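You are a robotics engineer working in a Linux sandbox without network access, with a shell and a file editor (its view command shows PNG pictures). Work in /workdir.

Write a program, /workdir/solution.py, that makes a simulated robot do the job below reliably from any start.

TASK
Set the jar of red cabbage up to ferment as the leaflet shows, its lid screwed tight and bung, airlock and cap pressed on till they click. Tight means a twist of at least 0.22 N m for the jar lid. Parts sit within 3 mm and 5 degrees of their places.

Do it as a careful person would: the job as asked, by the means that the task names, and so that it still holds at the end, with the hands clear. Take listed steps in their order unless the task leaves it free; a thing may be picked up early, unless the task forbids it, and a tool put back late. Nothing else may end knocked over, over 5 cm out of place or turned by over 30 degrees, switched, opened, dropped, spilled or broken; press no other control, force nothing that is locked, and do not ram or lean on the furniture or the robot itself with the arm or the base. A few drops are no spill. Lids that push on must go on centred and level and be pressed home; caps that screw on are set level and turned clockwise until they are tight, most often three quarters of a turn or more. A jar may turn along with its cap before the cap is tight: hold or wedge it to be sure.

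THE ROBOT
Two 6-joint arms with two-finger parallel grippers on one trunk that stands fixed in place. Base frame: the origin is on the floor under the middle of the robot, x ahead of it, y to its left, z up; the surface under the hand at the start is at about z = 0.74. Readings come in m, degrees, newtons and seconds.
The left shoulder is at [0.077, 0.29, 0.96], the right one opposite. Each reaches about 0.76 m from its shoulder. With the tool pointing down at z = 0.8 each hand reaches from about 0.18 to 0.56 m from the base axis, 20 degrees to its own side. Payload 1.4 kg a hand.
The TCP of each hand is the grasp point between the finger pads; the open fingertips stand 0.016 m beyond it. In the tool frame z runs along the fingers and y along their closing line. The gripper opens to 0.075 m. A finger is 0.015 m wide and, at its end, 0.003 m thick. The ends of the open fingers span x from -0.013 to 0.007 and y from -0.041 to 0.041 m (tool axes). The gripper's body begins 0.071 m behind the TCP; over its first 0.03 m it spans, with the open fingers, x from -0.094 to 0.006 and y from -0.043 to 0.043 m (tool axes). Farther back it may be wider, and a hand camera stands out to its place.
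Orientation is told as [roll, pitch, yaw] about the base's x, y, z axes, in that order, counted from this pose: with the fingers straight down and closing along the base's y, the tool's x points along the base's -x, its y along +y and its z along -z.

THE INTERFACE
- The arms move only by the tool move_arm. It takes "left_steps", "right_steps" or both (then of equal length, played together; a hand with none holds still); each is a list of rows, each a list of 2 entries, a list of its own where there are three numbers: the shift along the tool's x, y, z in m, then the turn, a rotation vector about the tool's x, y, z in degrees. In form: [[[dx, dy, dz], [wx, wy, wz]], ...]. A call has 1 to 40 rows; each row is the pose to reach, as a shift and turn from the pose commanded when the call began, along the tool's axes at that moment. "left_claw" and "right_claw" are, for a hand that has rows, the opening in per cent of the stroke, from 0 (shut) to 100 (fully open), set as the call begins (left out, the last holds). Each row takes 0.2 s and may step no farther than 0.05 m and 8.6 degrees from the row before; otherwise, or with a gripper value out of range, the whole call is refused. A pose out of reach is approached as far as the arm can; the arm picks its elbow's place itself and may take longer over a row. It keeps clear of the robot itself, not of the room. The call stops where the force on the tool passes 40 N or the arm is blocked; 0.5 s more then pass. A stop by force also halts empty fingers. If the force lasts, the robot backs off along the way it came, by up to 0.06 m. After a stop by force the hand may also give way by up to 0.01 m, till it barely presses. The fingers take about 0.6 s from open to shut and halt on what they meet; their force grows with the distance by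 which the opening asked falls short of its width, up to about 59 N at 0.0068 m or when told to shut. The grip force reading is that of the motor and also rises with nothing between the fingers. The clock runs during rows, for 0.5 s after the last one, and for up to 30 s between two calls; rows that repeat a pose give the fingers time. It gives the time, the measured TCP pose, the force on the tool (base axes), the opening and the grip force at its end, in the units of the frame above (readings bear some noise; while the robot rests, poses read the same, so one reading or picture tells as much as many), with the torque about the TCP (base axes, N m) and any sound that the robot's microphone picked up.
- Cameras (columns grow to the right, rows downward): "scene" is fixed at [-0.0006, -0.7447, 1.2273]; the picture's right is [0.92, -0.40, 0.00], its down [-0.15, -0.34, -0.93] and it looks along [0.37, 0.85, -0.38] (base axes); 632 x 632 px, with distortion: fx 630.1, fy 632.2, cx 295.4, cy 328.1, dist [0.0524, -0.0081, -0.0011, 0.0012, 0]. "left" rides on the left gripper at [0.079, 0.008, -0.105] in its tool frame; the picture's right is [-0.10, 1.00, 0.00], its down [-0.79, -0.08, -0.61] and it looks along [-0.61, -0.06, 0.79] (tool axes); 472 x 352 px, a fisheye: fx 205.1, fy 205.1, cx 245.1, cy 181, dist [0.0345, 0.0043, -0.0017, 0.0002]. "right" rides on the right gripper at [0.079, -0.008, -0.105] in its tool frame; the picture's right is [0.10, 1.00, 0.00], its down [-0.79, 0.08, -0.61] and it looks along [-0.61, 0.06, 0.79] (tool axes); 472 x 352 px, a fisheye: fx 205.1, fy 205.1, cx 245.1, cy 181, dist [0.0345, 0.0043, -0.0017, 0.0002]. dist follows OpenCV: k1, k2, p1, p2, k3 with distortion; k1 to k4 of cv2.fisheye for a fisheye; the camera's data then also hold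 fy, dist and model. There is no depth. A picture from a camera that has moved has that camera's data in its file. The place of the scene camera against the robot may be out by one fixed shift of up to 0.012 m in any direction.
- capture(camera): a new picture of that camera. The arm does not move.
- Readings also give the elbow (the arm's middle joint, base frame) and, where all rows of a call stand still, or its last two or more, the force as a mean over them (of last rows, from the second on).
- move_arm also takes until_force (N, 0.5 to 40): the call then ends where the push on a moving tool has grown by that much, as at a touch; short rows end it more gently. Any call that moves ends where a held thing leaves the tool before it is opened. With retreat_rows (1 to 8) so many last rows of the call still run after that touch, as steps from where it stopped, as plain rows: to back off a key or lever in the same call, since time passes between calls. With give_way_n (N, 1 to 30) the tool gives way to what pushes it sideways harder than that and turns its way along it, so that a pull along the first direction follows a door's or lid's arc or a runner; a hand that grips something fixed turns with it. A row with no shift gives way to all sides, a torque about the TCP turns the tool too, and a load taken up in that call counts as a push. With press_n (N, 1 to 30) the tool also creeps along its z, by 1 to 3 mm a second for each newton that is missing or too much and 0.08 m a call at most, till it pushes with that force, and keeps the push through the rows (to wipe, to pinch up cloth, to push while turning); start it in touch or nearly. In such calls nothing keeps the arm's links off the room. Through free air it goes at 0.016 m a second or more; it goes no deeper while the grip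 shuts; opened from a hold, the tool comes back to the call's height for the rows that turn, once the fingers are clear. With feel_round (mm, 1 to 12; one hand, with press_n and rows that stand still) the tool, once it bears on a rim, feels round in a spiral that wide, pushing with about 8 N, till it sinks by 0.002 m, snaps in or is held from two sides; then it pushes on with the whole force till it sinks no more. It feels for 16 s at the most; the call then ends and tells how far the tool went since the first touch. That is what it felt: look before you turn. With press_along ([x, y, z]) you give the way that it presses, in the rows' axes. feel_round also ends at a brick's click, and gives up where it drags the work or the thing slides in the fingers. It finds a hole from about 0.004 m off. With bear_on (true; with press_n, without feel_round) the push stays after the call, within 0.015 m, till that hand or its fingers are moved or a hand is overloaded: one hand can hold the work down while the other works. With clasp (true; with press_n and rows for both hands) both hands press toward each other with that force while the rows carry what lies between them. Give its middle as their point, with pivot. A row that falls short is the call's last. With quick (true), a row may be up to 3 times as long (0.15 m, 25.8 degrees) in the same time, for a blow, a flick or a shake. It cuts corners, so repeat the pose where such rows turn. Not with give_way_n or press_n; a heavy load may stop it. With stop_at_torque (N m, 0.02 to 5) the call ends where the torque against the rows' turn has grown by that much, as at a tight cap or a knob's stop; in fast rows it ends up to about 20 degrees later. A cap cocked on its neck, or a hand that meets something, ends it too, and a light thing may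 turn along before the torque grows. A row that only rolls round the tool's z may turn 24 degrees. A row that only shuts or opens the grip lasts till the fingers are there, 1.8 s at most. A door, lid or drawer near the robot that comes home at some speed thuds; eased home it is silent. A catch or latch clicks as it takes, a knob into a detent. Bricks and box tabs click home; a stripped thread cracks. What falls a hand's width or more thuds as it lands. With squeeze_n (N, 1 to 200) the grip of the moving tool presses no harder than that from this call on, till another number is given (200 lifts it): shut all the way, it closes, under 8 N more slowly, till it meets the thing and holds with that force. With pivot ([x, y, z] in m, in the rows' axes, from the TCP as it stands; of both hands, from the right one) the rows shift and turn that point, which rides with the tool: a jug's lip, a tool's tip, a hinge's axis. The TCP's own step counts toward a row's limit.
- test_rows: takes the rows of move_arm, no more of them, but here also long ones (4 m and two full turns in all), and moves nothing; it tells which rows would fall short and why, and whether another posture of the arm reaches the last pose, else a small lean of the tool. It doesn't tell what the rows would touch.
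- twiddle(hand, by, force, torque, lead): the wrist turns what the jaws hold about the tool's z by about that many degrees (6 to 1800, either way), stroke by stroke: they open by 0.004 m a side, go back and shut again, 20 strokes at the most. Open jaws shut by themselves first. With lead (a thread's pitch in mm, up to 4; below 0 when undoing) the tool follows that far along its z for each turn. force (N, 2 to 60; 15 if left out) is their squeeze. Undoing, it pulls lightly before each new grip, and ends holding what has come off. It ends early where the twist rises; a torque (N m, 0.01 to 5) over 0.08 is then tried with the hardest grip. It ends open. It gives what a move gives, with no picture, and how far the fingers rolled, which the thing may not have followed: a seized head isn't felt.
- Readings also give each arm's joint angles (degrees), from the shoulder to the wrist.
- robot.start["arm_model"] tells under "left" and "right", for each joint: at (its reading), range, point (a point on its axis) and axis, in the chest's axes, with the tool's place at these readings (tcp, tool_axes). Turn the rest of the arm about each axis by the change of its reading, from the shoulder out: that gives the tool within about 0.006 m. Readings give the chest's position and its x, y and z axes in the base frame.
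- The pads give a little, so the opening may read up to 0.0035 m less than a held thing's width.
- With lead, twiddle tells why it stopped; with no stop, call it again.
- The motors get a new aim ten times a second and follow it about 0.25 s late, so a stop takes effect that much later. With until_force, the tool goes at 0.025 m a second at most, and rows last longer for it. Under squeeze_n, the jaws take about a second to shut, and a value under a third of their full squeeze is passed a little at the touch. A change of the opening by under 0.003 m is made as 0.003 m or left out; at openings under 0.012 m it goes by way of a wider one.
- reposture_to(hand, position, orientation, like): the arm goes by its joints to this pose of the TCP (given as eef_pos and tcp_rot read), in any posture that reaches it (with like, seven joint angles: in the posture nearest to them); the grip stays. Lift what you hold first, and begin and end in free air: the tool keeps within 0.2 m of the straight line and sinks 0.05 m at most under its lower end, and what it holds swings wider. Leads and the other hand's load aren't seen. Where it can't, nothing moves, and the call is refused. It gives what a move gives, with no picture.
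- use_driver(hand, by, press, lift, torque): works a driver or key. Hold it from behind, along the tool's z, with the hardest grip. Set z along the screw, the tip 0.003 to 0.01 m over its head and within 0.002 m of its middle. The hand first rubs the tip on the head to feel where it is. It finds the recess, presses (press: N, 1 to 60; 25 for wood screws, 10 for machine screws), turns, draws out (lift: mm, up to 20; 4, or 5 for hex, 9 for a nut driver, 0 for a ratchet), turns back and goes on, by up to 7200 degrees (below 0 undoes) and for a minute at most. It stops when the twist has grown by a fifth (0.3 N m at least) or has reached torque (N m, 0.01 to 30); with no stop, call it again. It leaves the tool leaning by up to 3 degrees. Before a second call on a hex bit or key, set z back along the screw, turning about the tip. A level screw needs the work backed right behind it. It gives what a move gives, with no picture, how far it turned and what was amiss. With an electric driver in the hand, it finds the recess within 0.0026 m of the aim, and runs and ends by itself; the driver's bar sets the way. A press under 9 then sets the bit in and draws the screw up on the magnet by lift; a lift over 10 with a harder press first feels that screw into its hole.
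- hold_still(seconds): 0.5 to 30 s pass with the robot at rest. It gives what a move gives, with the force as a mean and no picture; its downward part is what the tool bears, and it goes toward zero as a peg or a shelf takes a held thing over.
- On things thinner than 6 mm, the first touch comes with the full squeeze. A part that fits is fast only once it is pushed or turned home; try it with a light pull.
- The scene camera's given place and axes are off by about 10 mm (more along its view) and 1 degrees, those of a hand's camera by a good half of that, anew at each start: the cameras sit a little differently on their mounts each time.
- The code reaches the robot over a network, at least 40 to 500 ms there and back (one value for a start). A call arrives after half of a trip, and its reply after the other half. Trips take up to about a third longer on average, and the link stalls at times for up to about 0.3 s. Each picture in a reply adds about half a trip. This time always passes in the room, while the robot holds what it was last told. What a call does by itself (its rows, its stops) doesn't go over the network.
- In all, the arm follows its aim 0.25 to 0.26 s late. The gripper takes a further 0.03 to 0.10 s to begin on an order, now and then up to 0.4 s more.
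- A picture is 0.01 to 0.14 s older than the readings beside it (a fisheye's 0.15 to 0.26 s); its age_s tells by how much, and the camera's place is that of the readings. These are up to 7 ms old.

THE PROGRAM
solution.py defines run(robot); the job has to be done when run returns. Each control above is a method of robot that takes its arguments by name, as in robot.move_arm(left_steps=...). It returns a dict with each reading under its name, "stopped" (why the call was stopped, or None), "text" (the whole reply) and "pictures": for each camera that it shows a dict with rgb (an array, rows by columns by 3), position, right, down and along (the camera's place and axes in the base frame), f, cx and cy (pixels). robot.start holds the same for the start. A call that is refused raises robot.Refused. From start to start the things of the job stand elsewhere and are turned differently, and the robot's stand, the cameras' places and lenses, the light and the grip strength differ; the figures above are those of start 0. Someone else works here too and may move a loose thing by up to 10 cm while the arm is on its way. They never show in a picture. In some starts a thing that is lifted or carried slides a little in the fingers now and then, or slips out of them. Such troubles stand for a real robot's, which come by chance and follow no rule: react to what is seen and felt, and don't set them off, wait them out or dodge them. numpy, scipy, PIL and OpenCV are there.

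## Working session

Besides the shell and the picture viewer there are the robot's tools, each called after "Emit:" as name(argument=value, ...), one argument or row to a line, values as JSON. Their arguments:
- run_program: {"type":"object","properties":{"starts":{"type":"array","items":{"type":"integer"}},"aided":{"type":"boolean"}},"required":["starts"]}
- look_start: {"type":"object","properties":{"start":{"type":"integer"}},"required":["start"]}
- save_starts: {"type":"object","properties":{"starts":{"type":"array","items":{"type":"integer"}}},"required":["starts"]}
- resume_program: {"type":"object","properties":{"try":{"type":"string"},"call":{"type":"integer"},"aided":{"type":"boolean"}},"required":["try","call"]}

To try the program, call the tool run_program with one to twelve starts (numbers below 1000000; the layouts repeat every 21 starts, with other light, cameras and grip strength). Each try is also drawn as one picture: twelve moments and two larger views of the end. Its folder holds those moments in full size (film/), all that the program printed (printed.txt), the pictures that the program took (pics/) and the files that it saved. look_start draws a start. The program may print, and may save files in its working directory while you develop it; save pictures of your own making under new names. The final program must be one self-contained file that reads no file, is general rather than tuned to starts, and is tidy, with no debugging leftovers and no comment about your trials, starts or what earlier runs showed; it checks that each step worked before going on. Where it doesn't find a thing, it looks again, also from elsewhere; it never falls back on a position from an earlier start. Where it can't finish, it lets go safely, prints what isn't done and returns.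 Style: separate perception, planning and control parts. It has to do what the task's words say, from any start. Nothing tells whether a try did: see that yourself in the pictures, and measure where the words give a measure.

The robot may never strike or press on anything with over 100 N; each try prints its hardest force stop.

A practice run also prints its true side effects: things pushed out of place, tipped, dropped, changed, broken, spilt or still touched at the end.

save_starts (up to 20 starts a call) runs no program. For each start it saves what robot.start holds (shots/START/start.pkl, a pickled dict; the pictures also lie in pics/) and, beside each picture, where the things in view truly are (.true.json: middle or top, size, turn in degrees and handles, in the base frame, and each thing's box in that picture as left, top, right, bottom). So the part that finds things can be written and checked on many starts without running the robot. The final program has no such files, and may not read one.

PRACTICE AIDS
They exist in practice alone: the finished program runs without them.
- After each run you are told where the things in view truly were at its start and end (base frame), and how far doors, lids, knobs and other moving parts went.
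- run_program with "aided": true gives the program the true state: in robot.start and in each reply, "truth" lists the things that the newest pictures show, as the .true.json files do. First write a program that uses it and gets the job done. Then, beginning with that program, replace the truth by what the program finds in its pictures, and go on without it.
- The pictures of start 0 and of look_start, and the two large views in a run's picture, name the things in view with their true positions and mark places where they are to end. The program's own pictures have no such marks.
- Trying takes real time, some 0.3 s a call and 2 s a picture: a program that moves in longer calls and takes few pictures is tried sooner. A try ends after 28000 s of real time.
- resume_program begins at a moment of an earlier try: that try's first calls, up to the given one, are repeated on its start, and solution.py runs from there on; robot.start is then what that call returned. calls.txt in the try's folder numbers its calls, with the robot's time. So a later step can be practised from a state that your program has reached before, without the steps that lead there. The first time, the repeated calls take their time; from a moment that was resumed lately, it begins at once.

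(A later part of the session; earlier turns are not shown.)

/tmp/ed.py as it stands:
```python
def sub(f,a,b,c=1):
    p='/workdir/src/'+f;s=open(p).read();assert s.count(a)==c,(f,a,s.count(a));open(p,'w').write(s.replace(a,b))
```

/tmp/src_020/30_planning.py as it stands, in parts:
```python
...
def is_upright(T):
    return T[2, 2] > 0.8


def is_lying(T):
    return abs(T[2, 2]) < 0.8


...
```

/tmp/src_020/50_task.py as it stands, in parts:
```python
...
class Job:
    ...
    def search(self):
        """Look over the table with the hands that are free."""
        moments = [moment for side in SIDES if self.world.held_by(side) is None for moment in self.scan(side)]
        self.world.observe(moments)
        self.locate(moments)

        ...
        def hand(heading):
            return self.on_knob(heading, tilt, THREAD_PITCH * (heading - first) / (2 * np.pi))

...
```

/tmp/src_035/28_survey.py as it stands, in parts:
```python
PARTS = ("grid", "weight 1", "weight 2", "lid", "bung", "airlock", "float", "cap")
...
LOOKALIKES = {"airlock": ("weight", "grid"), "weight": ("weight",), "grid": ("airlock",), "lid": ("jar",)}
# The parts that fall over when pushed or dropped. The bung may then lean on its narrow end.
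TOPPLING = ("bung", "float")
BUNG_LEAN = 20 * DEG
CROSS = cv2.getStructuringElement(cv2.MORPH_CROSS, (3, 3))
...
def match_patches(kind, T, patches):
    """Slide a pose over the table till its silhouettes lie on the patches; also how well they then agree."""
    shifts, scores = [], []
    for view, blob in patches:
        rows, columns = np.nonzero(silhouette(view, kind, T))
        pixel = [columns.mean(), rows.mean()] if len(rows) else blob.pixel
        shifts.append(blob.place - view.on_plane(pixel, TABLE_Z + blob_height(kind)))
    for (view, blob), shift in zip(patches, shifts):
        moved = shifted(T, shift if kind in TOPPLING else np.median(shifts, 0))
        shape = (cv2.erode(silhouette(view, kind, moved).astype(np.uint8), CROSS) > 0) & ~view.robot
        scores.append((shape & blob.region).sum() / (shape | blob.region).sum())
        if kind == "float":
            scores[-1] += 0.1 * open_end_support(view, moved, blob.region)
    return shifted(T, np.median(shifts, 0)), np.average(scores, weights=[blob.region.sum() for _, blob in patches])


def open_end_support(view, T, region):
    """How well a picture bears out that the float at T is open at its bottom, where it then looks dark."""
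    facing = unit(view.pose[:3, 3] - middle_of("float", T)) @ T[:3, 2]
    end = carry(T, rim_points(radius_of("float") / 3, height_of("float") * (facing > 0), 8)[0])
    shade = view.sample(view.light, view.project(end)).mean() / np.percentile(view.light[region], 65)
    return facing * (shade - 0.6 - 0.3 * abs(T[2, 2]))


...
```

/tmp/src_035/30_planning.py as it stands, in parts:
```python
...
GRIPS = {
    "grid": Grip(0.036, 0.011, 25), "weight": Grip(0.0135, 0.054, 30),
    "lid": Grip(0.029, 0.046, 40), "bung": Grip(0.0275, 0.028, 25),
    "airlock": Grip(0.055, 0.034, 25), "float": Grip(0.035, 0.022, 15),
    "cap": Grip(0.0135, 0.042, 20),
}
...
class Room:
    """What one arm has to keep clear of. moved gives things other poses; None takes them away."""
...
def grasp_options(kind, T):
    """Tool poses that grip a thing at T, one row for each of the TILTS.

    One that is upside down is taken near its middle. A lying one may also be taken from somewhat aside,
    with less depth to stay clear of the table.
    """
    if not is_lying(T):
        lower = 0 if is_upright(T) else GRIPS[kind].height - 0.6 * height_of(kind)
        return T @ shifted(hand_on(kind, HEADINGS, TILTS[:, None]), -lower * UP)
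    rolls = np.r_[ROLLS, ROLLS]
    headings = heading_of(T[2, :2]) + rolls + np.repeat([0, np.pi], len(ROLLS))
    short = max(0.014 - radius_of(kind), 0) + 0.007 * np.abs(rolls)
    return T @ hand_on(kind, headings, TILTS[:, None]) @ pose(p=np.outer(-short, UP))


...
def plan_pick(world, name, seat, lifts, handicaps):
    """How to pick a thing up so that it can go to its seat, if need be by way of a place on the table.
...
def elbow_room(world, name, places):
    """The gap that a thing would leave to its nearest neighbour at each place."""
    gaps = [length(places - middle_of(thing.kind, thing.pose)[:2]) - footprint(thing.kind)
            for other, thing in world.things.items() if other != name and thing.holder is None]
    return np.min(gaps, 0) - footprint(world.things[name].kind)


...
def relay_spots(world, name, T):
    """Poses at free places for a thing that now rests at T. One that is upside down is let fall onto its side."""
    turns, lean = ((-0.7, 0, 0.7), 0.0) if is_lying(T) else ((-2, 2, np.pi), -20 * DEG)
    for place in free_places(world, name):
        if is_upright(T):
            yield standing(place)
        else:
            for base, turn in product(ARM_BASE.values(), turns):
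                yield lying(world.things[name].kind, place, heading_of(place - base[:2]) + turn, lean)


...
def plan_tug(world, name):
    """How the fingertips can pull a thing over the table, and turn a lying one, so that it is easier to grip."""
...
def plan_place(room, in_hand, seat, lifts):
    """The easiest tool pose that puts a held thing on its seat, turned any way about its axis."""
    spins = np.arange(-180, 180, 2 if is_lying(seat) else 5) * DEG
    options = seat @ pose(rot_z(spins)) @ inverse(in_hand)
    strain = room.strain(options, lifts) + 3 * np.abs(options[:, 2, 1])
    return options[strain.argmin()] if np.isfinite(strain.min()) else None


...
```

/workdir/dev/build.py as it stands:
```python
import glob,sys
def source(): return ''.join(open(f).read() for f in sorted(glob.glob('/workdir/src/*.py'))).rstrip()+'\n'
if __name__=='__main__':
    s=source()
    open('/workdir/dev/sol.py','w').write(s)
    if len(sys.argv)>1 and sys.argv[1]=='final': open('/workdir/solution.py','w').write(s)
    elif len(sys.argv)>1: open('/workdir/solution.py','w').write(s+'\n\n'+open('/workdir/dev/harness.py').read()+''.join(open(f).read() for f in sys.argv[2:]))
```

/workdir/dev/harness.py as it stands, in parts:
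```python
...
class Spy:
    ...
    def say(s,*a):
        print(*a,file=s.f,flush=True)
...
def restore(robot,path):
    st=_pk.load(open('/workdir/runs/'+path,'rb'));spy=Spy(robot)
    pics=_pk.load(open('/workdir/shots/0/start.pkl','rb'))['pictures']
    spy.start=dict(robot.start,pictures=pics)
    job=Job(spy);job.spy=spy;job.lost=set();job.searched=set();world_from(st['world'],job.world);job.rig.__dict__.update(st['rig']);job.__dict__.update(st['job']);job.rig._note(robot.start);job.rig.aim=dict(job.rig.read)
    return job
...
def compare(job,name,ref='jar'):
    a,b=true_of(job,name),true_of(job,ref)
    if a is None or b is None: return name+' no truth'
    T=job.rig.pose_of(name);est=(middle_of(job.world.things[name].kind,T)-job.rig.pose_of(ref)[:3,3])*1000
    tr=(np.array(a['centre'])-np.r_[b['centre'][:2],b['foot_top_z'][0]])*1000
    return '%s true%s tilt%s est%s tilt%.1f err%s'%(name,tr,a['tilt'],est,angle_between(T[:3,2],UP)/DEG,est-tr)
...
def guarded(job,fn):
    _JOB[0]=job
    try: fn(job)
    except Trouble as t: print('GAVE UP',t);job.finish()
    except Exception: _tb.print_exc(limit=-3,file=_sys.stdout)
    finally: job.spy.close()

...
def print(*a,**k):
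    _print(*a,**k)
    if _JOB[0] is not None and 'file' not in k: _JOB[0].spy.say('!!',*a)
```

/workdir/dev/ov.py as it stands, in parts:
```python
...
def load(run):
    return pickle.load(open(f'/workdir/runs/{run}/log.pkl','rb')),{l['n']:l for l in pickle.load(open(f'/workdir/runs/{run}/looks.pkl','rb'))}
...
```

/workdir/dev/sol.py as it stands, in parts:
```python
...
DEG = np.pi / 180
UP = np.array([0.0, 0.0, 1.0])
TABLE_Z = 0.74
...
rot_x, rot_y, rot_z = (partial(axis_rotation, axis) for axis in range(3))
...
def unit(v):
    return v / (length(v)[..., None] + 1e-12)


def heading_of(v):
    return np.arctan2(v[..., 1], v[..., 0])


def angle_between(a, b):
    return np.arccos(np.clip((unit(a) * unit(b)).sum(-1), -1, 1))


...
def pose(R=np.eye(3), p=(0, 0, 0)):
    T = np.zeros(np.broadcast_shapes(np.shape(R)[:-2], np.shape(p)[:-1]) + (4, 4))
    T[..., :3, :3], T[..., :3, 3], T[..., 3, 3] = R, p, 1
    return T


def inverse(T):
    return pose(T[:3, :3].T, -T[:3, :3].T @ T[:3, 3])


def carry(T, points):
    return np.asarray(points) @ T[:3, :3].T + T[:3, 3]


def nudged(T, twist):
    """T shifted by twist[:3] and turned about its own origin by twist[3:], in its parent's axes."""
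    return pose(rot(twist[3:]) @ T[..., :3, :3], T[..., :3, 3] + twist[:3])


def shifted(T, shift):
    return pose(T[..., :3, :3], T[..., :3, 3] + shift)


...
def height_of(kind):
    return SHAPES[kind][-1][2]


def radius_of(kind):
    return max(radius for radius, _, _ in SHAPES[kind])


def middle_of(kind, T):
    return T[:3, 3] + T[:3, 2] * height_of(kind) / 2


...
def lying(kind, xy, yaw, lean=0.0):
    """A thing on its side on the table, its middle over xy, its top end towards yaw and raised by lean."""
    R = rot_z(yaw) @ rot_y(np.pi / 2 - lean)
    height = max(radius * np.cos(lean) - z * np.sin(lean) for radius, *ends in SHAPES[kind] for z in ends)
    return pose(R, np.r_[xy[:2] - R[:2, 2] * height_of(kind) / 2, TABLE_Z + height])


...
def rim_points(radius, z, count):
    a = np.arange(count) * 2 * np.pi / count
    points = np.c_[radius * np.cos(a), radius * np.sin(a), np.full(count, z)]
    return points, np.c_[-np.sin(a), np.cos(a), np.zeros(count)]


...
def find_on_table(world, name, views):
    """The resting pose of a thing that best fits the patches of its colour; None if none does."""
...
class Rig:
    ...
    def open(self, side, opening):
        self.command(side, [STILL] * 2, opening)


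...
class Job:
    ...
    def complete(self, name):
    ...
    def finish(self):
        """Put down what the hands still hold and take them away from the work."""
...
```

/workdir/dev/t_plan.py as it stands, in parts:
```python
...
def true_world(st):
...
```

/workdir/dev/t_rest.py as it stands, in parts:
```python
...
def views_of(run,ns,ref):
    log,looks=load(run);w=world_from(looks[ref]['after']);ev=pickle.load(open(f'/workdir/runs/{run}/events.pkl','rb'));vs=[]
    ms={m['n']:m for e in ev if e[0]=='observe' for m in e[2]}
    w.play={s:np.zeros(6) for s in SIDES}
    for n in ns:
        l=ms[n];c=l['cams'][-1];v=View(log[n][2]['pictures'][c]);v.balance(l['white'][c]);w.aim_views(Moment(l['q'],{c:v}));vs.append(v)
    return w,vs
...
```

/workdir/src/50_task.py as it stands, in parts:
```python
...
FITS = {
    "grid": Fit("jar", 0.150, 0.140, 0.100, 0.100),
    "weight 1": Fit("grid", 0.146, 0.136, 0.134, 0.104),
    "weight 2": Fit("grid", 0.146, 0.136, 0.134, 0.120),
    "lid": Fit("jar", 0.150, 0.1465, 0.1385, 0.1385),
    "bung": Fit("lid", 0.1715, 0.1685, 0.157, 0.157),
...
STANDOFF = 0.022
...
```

```bash
cd /workdir; cat dev/mont.py; python3 - <<'E'
import pickle,cv2,numpy as np
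log=pickle.load(open('/workdir/runs/036_start84/log.pkl','rb'))
ims=[]
for n in (428,430,470,472,442,444):
    p=list(log[n][2]['pictures'].values())[0]['rgb'][...,::-1];ims.append(p)
cv2.imwrite('/workdir/pics/m.png',np.vstack([np.hstack(ims[:3]),np.hstack(ims[3:])]))
E
```

```text
import sys,glob,cv2,numpy as np
# mont.py run cols scale crop(x0,y0,x1,y1 or -) n1 n2 ...
run,cols,sc,crop=sys.argv[1],int(sys.argv[2]),float(sys.argv[3]),sys.argv[4]
import pickle
log=pickle.load(open(f'/workdir/runs/{run}/log.pkl','rb'))
ims=[]
for n in sys.argv[5:]:
    for cam,p in log[int(n)][2]['pictures'].items():
        im=p['rgb'][...,::-1].copy()
        if crop!='-' and cam!='scene':
            x0,y0,x1,y1=map(int,crop.split(','));im=im[y0:y1,x0:x1]
        im=cv2.resize(im,None,fx=sc,fy=sc,interpolation=cv2.INTER_CUBIC)
        if ims and im.shape!=ims[0].shape: im=cv2.resize(im,ims[0].shape[1::-1],interpolation=cv2.INTER_AREA)
        cv2.putText(im,f'{n} {cam}',(4,14),0,0.5,(0,255,255),1);ims.append(im)
while len(ims)%cols: ims.append(ims[0]*0)
cv2.imwrite('/workdir/pics/m.png',np.vstack([np.hstack(ims[i:i+cols]) for i in range(0,len(ims),cols)]))
```

View /workdir/pics/m.png

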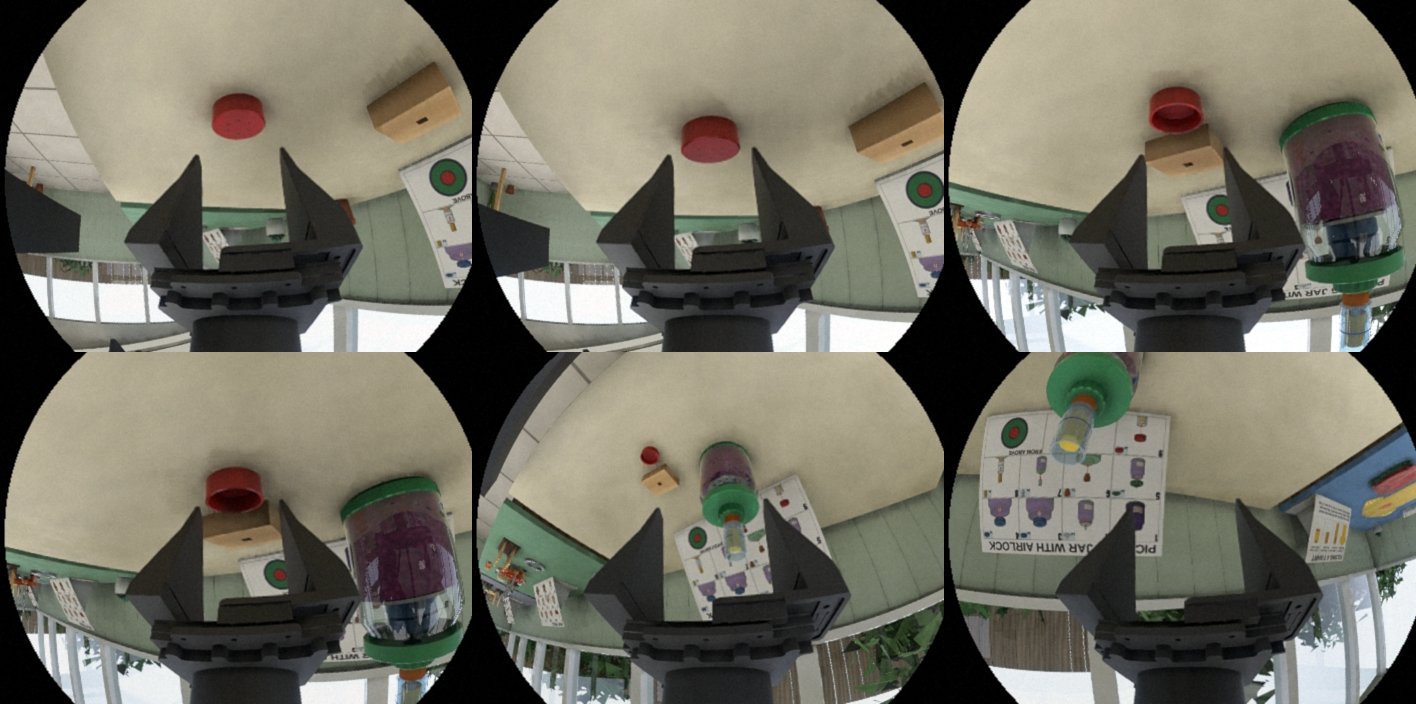

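```bash
cd /workdir; grep -n "TOPPLING" src/*.py; python3 - <<'E'
import glob,re
v=[]
for f in sorted(glob.glob('/workdir/runs/03[3-6]_*/trace.txt')):
    t=open(f).read()
    for m in re.finditer(r'-- grasp cap (.).*?seen ([^\n]*)',t,re.S):
        k=re.search(m[1]+r'\.cap:(\d+)/(\d+)',m[2])
        if k: v.append(round(int(k[1])/int(k[2]),2))
print(sorted(v))
E
cat dev/res.py; ls dev
```

```text
src/28_survey.py:8:TOPPLING = ("bung", "float")
src/28_survey.py:64:    sightings = {view: [blob for blob in find_blobs(view, kind, 0.35, 1.7, kind in TOPPLING)
src/28_survey.py:82:    if kind in TOPPLING + ("airlock",):
src/28_survey.py:96:        moved = shifted(T, shift if kind in TOPPLING else np.median(shifts, 0))
src/50_task.py:115:            toppled = name in TOPPLING and name in self.lost
src/50_task.py:117:                if self.relocate(name, moments) and name in TOPPLING:
src/50_task.py:199:        self.sight(name, 4 * MM, side, share=0.7 if name in TOPPLING else 0.45)
src/50_task.py:296:        if name in TOPPLING and is_lying(spot):
[0.0, 0.0, 0.0, 0.0, 0.0, 0.27, 0.28, 0.32, 0.52, 0.52, 0.53, 0.68, 0.71, 0.73, 0.74, 0.74, 0.79, 0.8, 0.85, 0.87, 0.88, 0.89, 0.9, 0.93, 0.94, 0.95, 0.96, 0.98, 0.98, 0.99, 0.99, 0.99, 1.0, 1.0, 1.0, 1.0, 1.0, 1.0, 1.0, 1.0, 1.0, 1.0, 1.0, 1.0, 1.0, 1.0, 1.0, 1.0, 1.0, 1.0, 1.0]
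def steps(job):
    for name in PARTS[PARTS.index(FROM):]:
        job.spy.say('=====',name)
        job.complete(name);job.spy.say('=====',compare(job,name));checkpoint(job,name.replace(' ',''))
    job.finish()
def run(robot): guarded(restore(robot,STATE),steps)
__pycache__
b_cab.py
bench.py
bias.py
build.py
cal1.py
cal2.py
cal3.py
cal4.py
cal_run.py
cam.py
drop.py
e1.py
e2.py
e3.py
e4.py
e5.py
e6.py
e7.py
e8.py
edgevar.py
ent.py
ent2.py
feat.py
fing.pkl
fing.py
fric.py
full.py
harness.py
ins.py
kin.py
kin0.py
lay.py
lead.py
leaf.py
mont.py
moves.py
ov.py
ovw.sh
rel.py
relook.py
replay.py
replay2.py
res.py
runs.txt
rz.py
shape.py
slides.py
sol.py
sph.py
stiff.py
stiff2.py
stk.py
t_cov.py
t_free.py
t_plan.py
t_plan2.py
t_rest.py
t_survey.py
t_sv.py
t_top.py
t_way.py
tr.py
unused.py
v1.py
vis.py
x1.py
x_flip.py
x_lay.py
zoom.py
```

```bash
cd /workdir; cat dev/t_top.py; echo ------; cat dev/x_flip.py; echo -----; cat dev/t_rest.py
```

```text
import os,sys,time;sys.path.insert(0,'/workdir/dev')
from t_plan import *
rng=np.random.default_rng(int(sys.argv[1]))
for st in map(int,sys.argv[2:]):
    w=true_world(st);out=[];t0=time.time()
    for n in PARTS:
        f=FITS[n];J=w.things['jar'].pose
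        if n in TOPPLING:
            T0=w.things[n].pose
            for k in eval(os.environ.get("K","range(4)")):
                for _ in range(50):
                    pl=T0[:2,3]+rng.uniform(-.06,.06,2)
                    if elbow_room(w,n,pl)>0: break
                yaw=rng.uniform(-np.pi,np.pi)
                w.things[n].pose=lying(n,pl,yaw,BUNG_LEAN*(k==2 and n=='bung')) if k<3 else pose(rot_x(np.pi),np.r_[pl,TABLE_Z+height_of(n)])
                s='%s%s:'%(n[0],'U' if k==3 else '%.0f'%(yaw/DEG))
                for _ in range(5):
                    p=plan_pick(w,n,shifted(J,UP*f.lowest),np.linspace(0,f.entry+STANDOFF-f.lowest,3))
                    if p is None:
                        d=plan_tug(w,n)
                        if d is None: s+='NONE';break
                        s+='T';w.things[n].pose=nudged(d.hand,d.twist)@inverse(d.hand)@w.things[n].pose;continue
                    s+='%s%.0f'%(p.side[0],angle_between(p.hand[:3,2],-w.things[n].pose[:3,2])/DEG)
                    if p.relay is None: break
                    s+='R';w.things[n].pose=lying(n,middle_of(n,p.relay),heading_of(p.relay[:2,2]))
                else: s+='LOOP'
                out.append(s)
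        w.things[n].pose=shifted(J,UP*f.rest)
    print(st,' '.join(out),'%.0fs'%(time.time()-t0),flush=True)
------
STATE='029_start0/state_laidbung.pkl'
def steps(job):
    w=job.world;name='bung';T=w.things[name].pose;rig=job.rig;best=(0,'right')
    job.grasp(name,'right',pick_strains(w,'right',name,T)[0][9]);job.withdraw('right',0.04);job.look('right')
    spot=shifted(lying(name,np.array([.51,-.38]),np.pi,-55*DEG),UP*0.003);hand=spot@inverse(w.things[name].pose)
    rig.go('right',shifted(hand,0.03*UP));rig.line('right',hand);job.release(name,spread(3,3,3));job.withdraw('right',0.06)
    job.look(best[1]);job.spy.say('bung now',true_of(job,'bung'))
    w.put('bung',standing((0.426,-0.287)),spread(1,.3,.3));w.put('float',standing((0.5,-0.2)),spread(1,.3,.3));job.lost=set()
    checkpoint(job,'flipped')
    for name in PARTS:
        job.spy.say('=====',name)
        job.complete(name);job.spy.say('=====',compare(job,name));checkpoint(job,name.replace(' ',''))
    job.finish()
def run(robot): guarded(restore(robot,STATE),steps)
-----
import sys,time;sys.path.insert(0,'/workdir/dev')
from ov import *
import sol
def views_of(run,ns,ref):
    log,looks=load(run);w=world_from(looks[ref]['after']);ev=pickle.load(open(f'/workdir/runs/{run}/events.pkl','rb'));vs=[]
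    ms={m['n']:m for e in ev if e[0]=='observe' for m in e[2]}
    w.play={s:np.zeros(6) for s in SIDES}
    for n in ns:
        l=ms[n];c=l['cams'][-1];v=View(log[n][2]['pictures'][c]);v.balance(l['white'][c]);w.aim_views(Moment(l['q'],{c:v}));vs.append(v)
    return w,vs
def show(run,name,ns,ref,note):
    w,vs=views_of(run,ns,ref);res=[];mp=sol.match_patches
    def spy(k,T,p):
        r=mp(k,T,p);res.append((r[1],round(np.arccos(T[2,2])/DEG),round(heading_of(T[:2,2])/DEG),len(p)));return r
    sol.match_patches=spy;t=time.time();T=find_on_table(w,name,vs);sol.match_patches=mp
    best={}
    for s,tl,y,n in sorted(res): best[tl]=(round(s,3),y,n)
    opp=T is not None and [round(s,3) for s,tl,y,n in res if tl==90 and abs(wrap(y*DEG-heading_of(T[:2,2])-np.pi))<0.1]
    print(run,name,ns[:3],note,'->',T is not None and (round(np.arccos(T[2,2])/DEG),middle_of(name,T)),best,'opp',opp,'%.1fs'%(time.time()-t))
if __name__=='__main__':
    show('028_start9','bung',[335,337,339,341,344,346,348,350],330,'far lying')
    show('028_start9','bung',[330,353,355],330,'close lying')
    show('028_start9','bung',[369,371,373,375,377,380,382,384,386,388],364,'far leaning')
    show('028_start9','bung',[364,391,393],364,'close leaning')
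    show('028_start9','float',[335,337,339,341,344,346,348,350],330,'far upright')
    show('028_start9','float',[330,353,355],330,'close upright')
    for ns in ([20,24,26],[26,30,32],[30,32,34],[32,34,36],[26,30],[24,30,34]): show('029_start0','float',ns,36,'lying')
    show('029_start0','bung',[53,55,57],57,'lying')
    show('029_start0','bung',[53,55],57,'lying')
```

```bash
cd /workdir; python3 - <<'E'
import sys;sys.path.insert(0,'/tmp')
from ed import sub
sub('28_survey.py','''# The parts that fall over when pushed or dropped. The bung may then lean on its narrow end.
TOPPLING = ("bung", "float")
''','''# The parts that fall over when pushed, and those that do so when dropped. The bung may then lean on its narrow end.
SLENDER = ("bung", "float")
TOPPLING = SLENDER + ("cap",)
''')
sub('28_survey.py','''        if kind == "float":
            scores[-1] += 0.1 * open_end_support(view, moved, blob.region)
''','''        if kind in ("float", "cap"):
            scores[-1] += 0.1 * open_end_support(view, kind, moved, blob.region)
''')
sub('28_survey.py','''def open_end_support(view, T, region):
    """How well a picture bears out that the float at T is open at its bottom, where it then looks dark."""
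    facing = unit(view.pose[:3, 3] - middle_of("float", T)) @ T[:3, 2]
    end = carry(T, rim_points(radius_of("float") / 3, height_of("float") * (facing > 0), 8)[0])
''','''def open_end_support(view, kind, T, region):
    """How well a picture bears out that a hollow part at T is open at its bottom, where it then looks dark."""
    facing = unit(view.pose[:3, 3] - middle_of(kind, T)) @ T[:3, 2]
    end = carry(T, rim_points(radius_of(kind) / 3, height_of(kind) * (facing > 0), 8)[0])
''')
sub('50_task.py','share=0.7 if name in TOPPLING else 0.45','share=0.7 if name in SLENDER else 0.45')
sub('30_planning.py','''    One that is upside down is taken near its middle. A lying one may also be taken from somewhat aside,
    with less depth to stay clear of the table.
    """
    if not is_lying(T):
        lower = 0 if is_upright(T) else GRIPS[kind].height - 0.6 * height_of(kind)
''','''    One that is upside down is taken close over the table. A lying one may also be taken from somewhat aside,
    with less depth to stay clear of the table.
    """
    if not is_lying(T):
        lower = 0 if is_upright(T) else GRIPS[kind].height - height_of(kind) + 0.0135
''')
sub('30_planning.py','''    turns, lean = ((-0.7, 0, 0.7), 0.0) if is_lying(T) else ((-2, 2, np.pi), -20 * DEG)
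''','''    steepest = (20 if name in SLENDER else 9) * DEG
    turns, lean = ((-0.7, 0, 0.7), 0.0) if is_lying(T) else ((-2, 2, np.pi), -steepest)
''')
E
python3 dev/build.py
cat > dev/t_top.py <<'E'
import os,sys,time;sys.path.insert(0,'/workdir/dev')
from t_plan import *
rng=np.random.default_rng(int(sys.argv[1]))
for st in map(int,sys.argv[2:]):
    w=true_world(st);out=[];t0=time.time()
    w.table_borders=ConvexHull([t.pose[:2,3] for t in w.things.values()]).equations
    for n in PARTS:
        f=FITS[n];J=w.things['jar'].pose
        if n in os.environ.get('N','bung float cap'):
            T0=w.things[n].pose
            for k in eval(os.environ.get("K","range(4)")):
                for _ in range(50):
                    pl=T0[:2,3]+rng.uniform(0,1)*(J[:2,3]-T0[:2,3])+rng.uniform(-.06,.06,2)
                    if elbow_room(w,n,pl)>0: break
                yaw=rng.uniform(-np.pi,np.pi)
                w.things[n].pose=lying(n,pl,yaw,BUNG_LEAN*(k==2 and n=='bung')) if k<3 else pose(rot_x(np.pi),np.r_[pl,TABLE_Z+height_of(n)])
                s='%s%s:'%(n[0],'U' if k>=3 else '%.0f'%(yaw/DEG))
                for _ in range(5):
                    p=plan_pick(w,n,shifted(J,UP*f.lowest),np.linspace(0,f.entry+STANDOFF-f.lowest,3),Counter())
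                    if p is None:
                        d=plan_tug(w,n)
                        if d is None: s+='NONE';break
                        s+='T';w.things[n].pose=nudged(d.hand,d.twist)@inverse(d.hand)@w.things[n].pose;continue
                    s+='%s%.0f'%(p.side[0],angle_between(p.hand[:3,2],-w.things[n].pose[:3,2])/DEG)
                    if p.relay is None: break
                    ok=plan_place(Room(w,p.side,GRIPS[n].width+.006,moved={n:None}),inverse(p.hand)@w.things[n].pose,p.relay,(0.004,0.04)) is not None
                    s+='R' if ok else 'R!';w.things[n].pose=lying(n,middle_of(n,p.relay),heading_of(p.relay[:2,2]))
                else: s+='LOOP'
                out.append(s)
        w.things[n].pose=shifted(J,UP*f.rest)
    print(st,' '.join(out),'%.0fs'%(time.time()-t0),flush=True)
E
export OMP_NUM_THREADS=1 OPENBLAS_NUM_THREADS=1; (N=cap K="(0,1,3,3,3)" timeout 280 python3 dev/t_top.py 1 0 1 2 3 4 5 6 7 8 9 > /tmp/a.txt 2>&1 &  N=cap K="(0,1,3,3,3)" timeout 280 python3 dev/t_top.py 2 10 11 12 13 14 15 16 17 18 19 20 > /tmp/b.txt 2>&1; wait); cat /tmp/a.txt /tmp/b.txt
```

```text
0 c-61:r55 c-86:r55 cU:l135Rl55 cU:l135Rl55 cU:l135Rl55 15s
1 c52:r85 c-103:r50Rl90 cU:r135Rr55 cU:r135Rr55 cU:r135Rr55 18s
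2 c-116:r80Rr55 c-28:r90 cU:r135Rr55 cU:r135Rr55 cU:r135Rr55 18s
3 c-28:r105 c122:r95 cU:r135Rr85 cU:r135Rr85 cU:l135Rl55 15s
4 c-132:r55 c97:r90 cU:r135Rr90 cU:r135Rr90 cU:r135Rr90 13s
5 c170:l60 c-105:r40Rr55 cU:r135Rr90 cU:r135Rr90 cU:r135Rr90 15s
6 c25:l100 c4:r120Rl100 cU:l135Rl105 cU:l135Rl105 cU:l135Rl105 14s
7 c-146:l55 c-76:l95 cU:l135Rl90 cU:l135Rl90 cU:l135Rl90 13s
8 c161:r80Rl90 c-120:r40 cU:r135Rr55 cU:r130Rr55 cU:r135Rr55 17s
9 c-82:l90 c-78:r80 cU:l135Rl90 cU:l135Rl90 cU:l135Rl90 13s
10 c57:r140Rl95 c138:r80 cU:l135Rl90 cU:NONE cU:r135Rr55 13s
11 c-127:r40Rl85 c41:r100 cU:l135Rl55 cU:l135Rl55 cU:l135Rl55 17s
12 c-19:r95 c138:r90Rr55 cU:r135Rr55 cU:l135Rl85 cU:l135Rl85 14s
13 c-11:r90 c-74:r60 cU:r135Rr55 cU:r135Rr55 cU:r135Rr55 13s
14 c-153:l55 c-78:l90 cU:l135Rl55 cU:l135Rl55 cU:l130Rr105 13s
15 c-85:l85 c-119:l55 cU:l135Rr100 cU:l135Rr100 cU:l135Rr100 14s
16 c-92:l90 c156:r65 cU:l135Rl90 cU:l135Rl90 cU:l135Rl90 12s
17 c84:l55 c-115:l55 cU:r135Rl40 cU:r135Rl40 cU:r135Rl40 15s
18 c-3:r100 c-142:l55 cU:l135Rl55 cU:l135Rl55 cU:l135Rl55 15s
19 c-133:l55 c-113:r40Rr55 cU:r135Rr55 cU:r135Rr55 cU:r135Rr55 16s
20 c-109:r55 c-171:l45 cU:l135Rl55 cU:l135Rl55 cU:l135Rl55 14s
```

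```bash
cd /workdir; grep checkpoint runs/036_start84/trace.txt; sed -n '430,442p' runs/036_start84/calls.txt | cut -c1-150; cat > dev/x_cap.py <<'E'
STATE='036_start84/state_float.pkl'
def steps(job):
    job.lost.add('cap');job.rig.opening['left']=0.016
    job.complete('cap');job.spy.say('=====',compare(job,'cap'));job.finish()
def run(robot): guarded(restore(robot,STATE),steps)
E
python3 dev/build.py dev dev/x_cap.py
```

```text
== checkpoint survey 31
== checkpoint grid 65
== checkpoint weight1 100
== checkpoint weight2 148
== checkpoint lid 280
== checkpoint bung 329
== checkpoint airlock 391
== checkpoint float 425
430 637.2 s capture
431 638.5 s move_arm
432 640.9 s move_arm
433 642.7 s move_arm
434 642.8 s capture
435 645.2 s move_arm
436 646.4 s move_arm
437 647.6 s move_arm
438 648.8 s move_arm
439 652.0 s move_arm
440 652.1 s capture
441 654.5 s move_arm
442 654.6 s capture
```

Emit:
resume_program(
  try="036_start84",
  call=437,
  aided=true,
)

```text
start 84: the program ran to its end; ended at 874 s after 107 calls; force stops 0; side effects: none; picture: runs/037_start84/film.png
truly, at the start (base frame, m): pickling jar middle [0.513, 0.074, 0.815], turned 56.0 degrees; pressing grid middle [0.319, 0.179, 0.763], turned -15.0 degrees; pickle weight middle [0.341, 0.293, 0.748], turned 13.0 degrees; pickle weight middle [0.535, 0.238, 0.748], turned 48.0 degrees; airlock float middle [0.246, 0.07, 0.758], turned -41.0 degrees; jar lid middle [0.524, 0.382, 0.756], turned 165.0 degrees; rubber bung middle [0.426, -0.287, 0.755], turned -81.0 degrees; airlock middle [0.37, 0.044, 0.757], turned -75.0 degrees; airlock cap middle [0.349, -0.17, 0.748], turned -6.0 degrees; airlock stand middle [0.475, -0.08, 0.752], turned -90.0 degrees
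truly, at the end (base frame, m): pickling jar middle [0.511, 0.074, 0.815], turned 52.0 degrees; pressing grid middle [0.51, 0.075, 0.863], turned -7.0 degrees; pickle weight middle [0.51, 0.075, 0.852], turned -20.0 degrees; pickle weight middle [0.51, 0.075, 0.868], turned 20.0 degrees; airlock float middle [0.509, 0.073, 0.956], turned 16.0 degrees; jar lid middle [0.511, 0.074, 0.895], turned 127.0 degrees; rubber bung middle [0.511, 0.074, 0.912], turned -38.0 degrees; airlock middle [0.511, 0.074, 0.945], turned 154.0 degrees; airlock cap middle [0.511, 0.074, 0.98], turned -59.0 degrees
```

```bash
cd /workdir; grep -v "capture" runs/037_start84/trace.txt | cut -c1-200 | awk '/^-- grasp/{f=1} f{print}' | grep -v "^#.* n3 d" | head -70; python3 - <<'E'
import pickle
log=pickle.load(open('/workdir/runs/037_start84/log.pkl','rb'));last=None
for n,(nm,kw,r) in enumerate(log):
    for x in r.get('truth',[]):
        if x['name']=='airlock cap':
            k=(x['tilt']//4)
            if k!=last: print(n,x['centre'],x['tilt'],end=' | ');last=k
E
```

```text
-- grasp cap left
#38 t738 move r n21 d[ 116.7  -13.9 -508.5]  -> p[ 225.7 -494.6 1060. ] F[-0.5 -0.1 -0.7] M[-0.03, 0.0, 0.0] w74.5 g0  
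#39 t748 move l n40 d[ 361.7 -490.4  153.4] {'left_claw': 77.33} -> p[398.4 -57.1 818.9] F[0.  0.1 0.7] M[-0.03, 0.0, -0.01] w57.0 g0  
   seen l.cab:71/224 l.jar:69/96 l.lid:103/137 l.bung:28/37 l.cap:126/138 l.airlock:98/109
#41 t750 move l n6 d[23.7 -0.3 27.4]  -> p[400.2 -59.3 782.2] F[-1.4  1.1  0.6] M[0.03, -0.02, 0.04] w57.0 g0  
   seen l.cab:55/175 l.jar:62/98 l.lid:57/97 l.bung:27/33 l.cap:108/155 l.airlock:48/58
#43 t752 move l n4 d[12.2  0.5 13.9]  -> p[402.9 -58.7 764.8] F[-0.9  0.6  0.8] M[-0.02, -0.03, 0.02] w57.0 g0  
#46 t757 move l n7 d[-38.6  -1.6 -37.7]  -> p[402.3 -61.5 815.9] F[-0.1 -0.4 -1.2] M[-0.04, -0.01, -0.01] w40.4 g17  
   seen l.cab:55/169 l.jar:68/97 l.lid:74/115 l.bung:34/37 l.cap:89/128 l.airlock:87/94
   held cap true[-105. -132.   60.] tilt180 est[-104.8 -134.8   61.2] tilt179.4 err[ 0.2 -2.8  1.2] inhand [ 8.8 -0.1 14.7] sd [1.1 0.2 1.9]
-- put_down cap
#48 t766 move l n31 d[ 96.  196.6 -98.9]  -> p[374.  174.6 808.1] F[-1.4  0.1  0.5] M[0.0, -0.01, 0.0] w40.4 g16  
   seen l.cab:78/170 l.jar:60/91 l.lid:26/39 l.cap:83/127
   held cap true[-142.   92.   65.] tilt98 est[-143.7   92.4   63.6] tilt99.2 err[-1.7  0.4 -1.4] inhand [ 8.7 -0.1 14.8] sd [1.  0.2 1.8]
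#50 t768 move l n6 d[-22.7   1.4  28.7]  -> p[371.5 178.  772.7] F[-1.  -0.3  0.6] M[0.0, 0.0, -0.01] w40.4 g17  
#52 t770 move l n2 d[0. 0. 0.] {'left_claw': 64.0} -> p[371.4 178.7 765.4] F[-0.9 -0.4  0.8] M[-0.02, 0.01, 0.03] w48.3 g0  
#53 t772 move l n7 d[ 32.7   2.  -44.2]  -> p[370.9 178.5 819.1] F[ 0.2  0.2 -0.5] M[-0.04, -0.03, 0.01] w48.3 g0  
#54 t778 move l n26 d[-0.5 26.  15.6] {'left_claw': 100.0} -> p[342.6 185.5 807.8] F[ 0.8  0.5 -0.6] M[0.02, -0.03, -0.01] w75.0 g0  
#56 t782 move l n17 d[-22.8  -2.6  19.3] {'left_claw': 100.0} -> p[351.3 156.  809.9] F[-0.1  0.1  0.1] M[0.0, 0.04, -0.02] w75.0 g0  
#58 t786 move l n18 d[ -58.3  336.4 -278.7]  -> p[ 222.   496.9 1058.6] F[-0.1  0.1 -0.6] M[0.02, 0.0, -0.03] w75.0 g0  
#59 t794 move r n33 d[477.7 512.5 112.1] {'right_claw': 100.0} -> p[336.9 163.  828.4] F[-1.2 -1.4  0.6] M[0.0, -0.02, -0.01] w74.5 g0  
-- grasp cap left
#61 t804 move r n38 d[ 245.8 -137.1 -650.6]  -> p[ 228.5 -495.5 1059.2] F[ 0.6 -0.8  1. ] M[0.03, 0.03, 0.02] w74.5 g0  
#62 t811 move l n28 d[ 222.1 -316.2  186.2] {'left_claw': 69.33} -> p[358.9 166.3 822.6] F[-0.2 -0.6  0.2] M[-0.01, 0.0, 0.02] w52.4 g0  
   seen l.cab:65/149 l.jar:49/90 l.lid:30/41 l.cap:107/118
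#64 t813 move l n6 d[-21.5  -1.1  30.3]  -> p[362.4 165.3 786.8] F[-0.4  0.5  0.6] M[0.02, -0.01, 0.01] w52.4 g0  
   seen l.cab:38/123 l.jar:54/91 l.cap:123/145
#66 t814 move l n4 d[-11.8  -2.9  15.7]  -> p[359.  166.7 766.1] F[-0.6  0.9  0.8] M[0.03, 0.04, -0.01] w52.4 g0  
#68 t818 move l n7 d[ 31.5   1.5 -44.7]  -> p[358.9 166.4 818. ] F[ 0.1  0.1 -0.8] M[-0.01, -0.03, -0.03] w40.4 g17  
   slid [-0.8  0.  -0.6] 0.0
   seen l.cab:56/148 l.jar:51/89 l.lid:15/31 l.cap:115/118
   held cap true[-143.   99.   73.] tilt90 est[-144.4   99.    72.1] tilt90.5 err[-1.4  0.  -0.9] inhand [-0.7 -0.1  7.3] sd [1.1 0.3 2. ]
-- bring cap
#70 t824 move l n23 d[ 131.6  113.4 -202. ]  -> p[ 441.9  103.  1064.3] F[ 0.1 -0.1 -0.6] M[0.02, 0.03, -0.01] w40.4 g17  
   slid [0.9 0.  0.6] -4.000000000000001
   seen l.lid:103/113 l.bung:20/25 l.cap:72/118 l.airlock:67/100
   held cap true[-66.  28. 310.] tilt2 est[-64.7  27.3 312.8] tilt2.4 err[ 1.3 -0.7  2.8] inhand [ 0.3 -0.1  8.3] sd [1.5 0.3 2.7]
#72 t826 move l n6 d[-10.2   1.   79.1]  -> p[ 509.3   75.6 1027.4] F[-1.4  0.5 -1. ] M[0.01, 0.01, 0.02] w40.4 g17  
#73 t831 move r n21 d[203.  421.5 -59.3] {'right_claw': 100.0} -> p[ 412.3  -66.6 1063.8] F[-1.4 -0.2 -0.6] M[-0.01, -0.05, -0.02] w74.5 g0  
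   seen l.lid:74/80 l.bung:25/32 l.cap:76/122 l.airlock:74/136 r.cab:48/101 r.jar:31/74 r.lid:109/129 r.bung:13/21 r.cap:39/46 r.airlock:73/79
   held cap true[  2.   0. 274.] tilt0 est[  2.6  -0.3 275.2] tilt0.7 err[ 0.6 -0.3  1.2] inhand [ 0.  -0.1  8.3] sd [0.5 0.2 0.9]
-- enter cap
#76 t833 move l n4 d[14.6  0.6  9.8]  -> p[ 508.1   75.8 1011.5] F[ 0.8 -1.   0.3] M[0.01, 0.03, -0.03] w40.4 g17  
   seen l.lid:87/98 l.bung:28/35 l.cap:77/124 l.airlock:48/110 r.cab:40/101 r.jar:31/74 r.lid:109/129 r.bung:12/21 r.cap:35/49 r.airlock:48/60
   held cap true[  0.   0. 257.] tilt1 est[  1.2  -0.1 258.8] tilt0.2 err[ 1.2 -0.1  1.8] inhand [ 0.1 -0.1  8.3] sd [0.4 0.1 0.6]
#79 t835 move l n6 d[8.5 0.2 6.1]  -> p[ 507.4   75.6 1001.6] F[ 0.7 -0.5  0.2] M[0.03, 0.02, -0.02] w40.4 g17  
   seen l.lid:94/110 l.bung:27/36 l.cap:79/122 l.airlock:51/95 r.cab:41/101 r.jar:29/74 r.lid:107/129 r.bung:11/21 r.cap:37/48 r.airlock:40/49
   held cap true[  0.   0. 248.] tilt0 est[  1.   -0.1 249. ] tilt0.5 err[ 1.  -0.1  1. ] inhand [ 0.3 -0.1  8.3] sd [0.3 0.1 0.5]
-- press_home cap
#101 t860 move l n7 d[-87.9  -6.6 -21. ]  -> p[505.2  74.7 995.9] F[ 0.9  0.2 -6.7] M[-0.08, -0.17, 0.04] w40.0 g34  
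#102 t862 move l n2 d[0. 0. 0.] {'left_claw': 64.0} -> p[ 505.5   73.  1001.1] F[ 0.9 -0.2 -1.1] M[0.04, 0.0, 0.01] w48.1 g0  
#103 t864 move l n6 d[-31.2  -3.5 -25.1]  -> p[ 505.6   71.6 1040.1] F[-0.7  0.3 -0.6] M[-0.01, -0.04, -0.03] w48.1 g0  
   seen l.lid:58/68 l.bung:19/30 l.cap:78/142 l.airlock:14/66 r.cab:35/101 r.jar:31/74 r.lid:104/128 r.bung:13/21 r.cap:54/72 r.airlock:34/45
   check cap true[  0.   0. 240.] tilt0 est[  0.9  -0.1 241.4] tilt0.3 err[ 0.9 -0.1  1.4] [('cap', np.int64(142), np.int64(78)), ('cap', np.int64(72), np.int64(54))]
===== cap true[  0.   0. 240.] tilt0 est[  0.8  -0.2 240.2] tilt0.0 err[ 0.8 -0.2  0.2]
#106 t869 move l n23 d[ 235.   277.5 -356. ]  -> p[ 224.3  495.2 1060.5] F[0.6 0.4 0.6] M[-0.01, 0.0, 0.04] w48.1 g0  
#107 t874 move r n21 d[ 358.   -76.5 -295.6]  -> p[ 227.  -495.  1059.9] F[ 0.1 -0.6  0.4] M[-0.02, -0.02, -0.02] w74.5 g0  
45 [0.406, -0.058, 0.748] 180 | 48 [0.369, 0.166, 0.805] 98 | 52 [0.368, 0.173, 0.761] 90 | 70 [0.445, 0.101, 1.05] 2 | 
```

View /workdir/runs/037_start84/film.png

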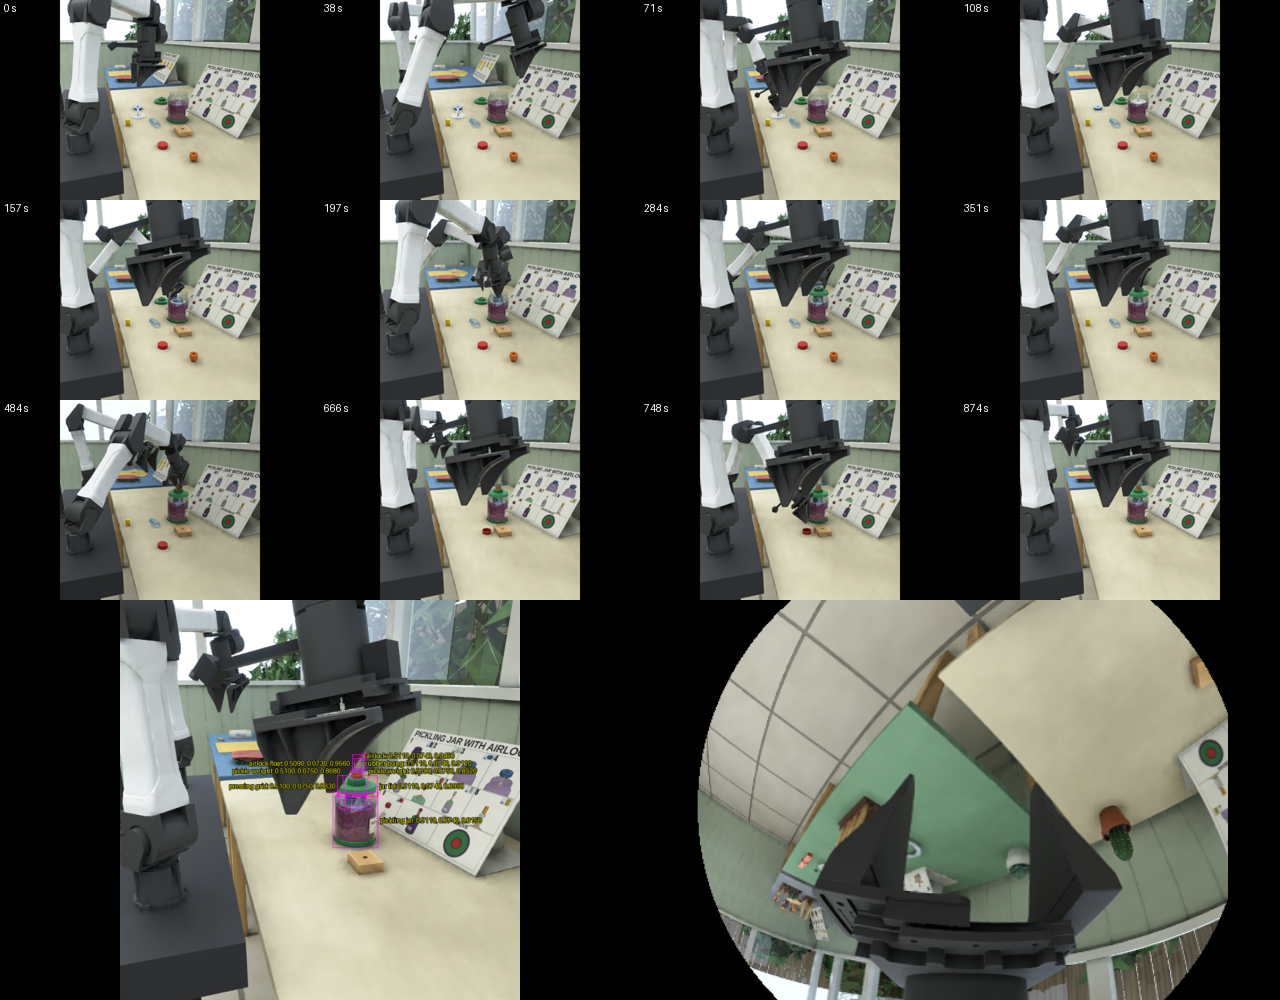

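```bash
cd /workdir; cat > dev/t_cap.py <<'E'
import sys,time,glob,re;sys.path.insert(0,'/workdir/dev')
from t_rest import *
def cls(run,ns,ref,name='cap'):
    w,vs=views_of(run,ns,ref);res=[];mp=sol.match_patches
    def spy(k,T,p):
        r=mp(k,T,p);res.append((r[1],round(np.arccos(T[2,2])/DEG),round(heading_of(T[:2,2])/DEG)));return r
    sol.match_patches=spy;T=find_on_table(w,name,vs);sol.match_patches=mp
    best={}
    for s,tl,y in sorted(res): best[tl]=round(float(s),2)
    opp=[round(float(s),2) for s,tl,y in res if T is not None and is_lying(T) and tl==90 and abs((y*DEG-heading_of(T[:2,2]))%(2*np.pi)-np.pi)<.1]
    return '%s %s %s'%(None if T is None else round(np.arccos(T[2,2])/DEG),[best.get(k) for k in(0,90,180)],opp or '')
if __name__=='__main__':
    print('upside',cls('037_start84',[33,35,37],40) if 0 else '')
    log,looks=load('037_start84');caps=[n for n,l in enumerate(log) if l[0]=='capture']
    print('upside far',cls('037_start84',[n for n in caps if n<31],40),'close',cls('037_start84',[n for n in caps if 31<n<38],40),'wheel',cls('037_start84',[55,57,60],63),cls('037_start84',[55],63),cls('037_start84',[57],63),cls('037_start84',[60],63))
    for d in sorted(glob.glob('/workdir/runs/03[56]_*')):
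        run=d.split('/')[-1];t=open(d+'/trace.txt').read();log,looks=load(run)
        end=int(re.search(r'checkpoint survey (\d+)',t)[1]);far=[n for n in range(1,end+1) if log[n][0]=='capture']
        m=[x for x in re.finditer(r'-- grasp cap .*?#(\d+) capture',t,re.S)]
        if not m: continue
        n=int(m[-1 if run[-2:]!='84' else 0][1])
        print(run,'far',cls(run,far,min(looks)),'close',cls(run,[n,n],n),flush=True)
E
OMP_NUM_THREADS=1 timeout 570 python3 dev/t_cap.py
```

```text
upside 
upside far 0 [0.93, 0.85, 0.94]  close 180 [0.95, 0.55, 0.98]  wheel 90 [0.72, 0.89, 0.72] [0.86] None [None, None, None]  None [None, None, None]  None [None, None, None] 
035_start64 far 0 [0.92, 0.68, 0.9]  close 0 [0.98, 0.7, 0.97] 
035_start65 far 0 [0.95, 0.77, 0.94]  close None [None, None, None] 
035_start67 far 0 [0.93, 0.77, 0.91]  close None [None, None, None] 
035_start68 far 0 [0.94, 0.83, 0.93]  close 0 [0.92, 0.54, 0.91] 
035_start69 far 0 [0.93, 0.83, 0.92]  close 0 [0.75, 0.62, 0.73] 
035_start73 far 0 [0.93, 0.88, 0.91]  close 0 [0.97, 0.61, 0.96] 
035_start75 far 0 [0.94, 0.82, 0.93]  close 0 [0.97, 0.71, 0.96] 
035_start76 far 0 [0.94, 0.86, 0.93]  close 0 [0.93, 0.73, 0.92] 
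035_start78 far 0 [0.94, 0.86, 0.93]  close 0 [0.98, 0.78, 0.96] 
035_start80 far 0 [0.94, 0.84, 0.92]  close 0 [0.96, 0.82, 0.94] 
035_start82 far 0 [0.9, 0.8, 0.89]  close 0 [0.94, 0.67, 0.92] 
036_start101 far 0 [0.94, 0.85, 0.92]  close 0 [0.97, 0.81, 0.95] 
036_start104 far 0 [0.93, 0.84, 0.92]  close 0 [0.96, 0.78, 0.94] 
036_start84 far 0 [0.95, 0.8, 0.93]  close 0 [0.99, 0.73, 0.98] 
036_start85 far 0 [0.9, 0.82, 0.89]  close 0 [0.96, 0.74, 0.95] 
036_start86 far 0 [0.94, 0.79, 0.93]  close 0 [0.85, 0.46, 0.8] 
036_start87 far 0 [0.96, 0.78, 0.95]  close 0 [0.99, 0.49, 0.98] 
036_start89 far 0 [0.91, 0.83, 0.91]  close 0 [0.84, 0.51, 0.82] 
036_start90 far 0 [0.88, 0.83, 0.87]  close 0 [0.93, 0.74, 0.92] 
036_start94 far 0 [0.87, 0.85, 0.85]  close 0 [0.99, 0.58, 0.98] 
036_start96 far 0 [0.93, 0.81, 0.92]  close 0 [0.98, 0.71, 0.96] 
036_start97 far 0 [0.88, 0.82, 0.86]  close 0 [0.92, 0.73, 0.9] 
036_start99 far 0 [0.93, 0.87, 0.91]  close 0 [0.96, 0.72, 0.95] 
```

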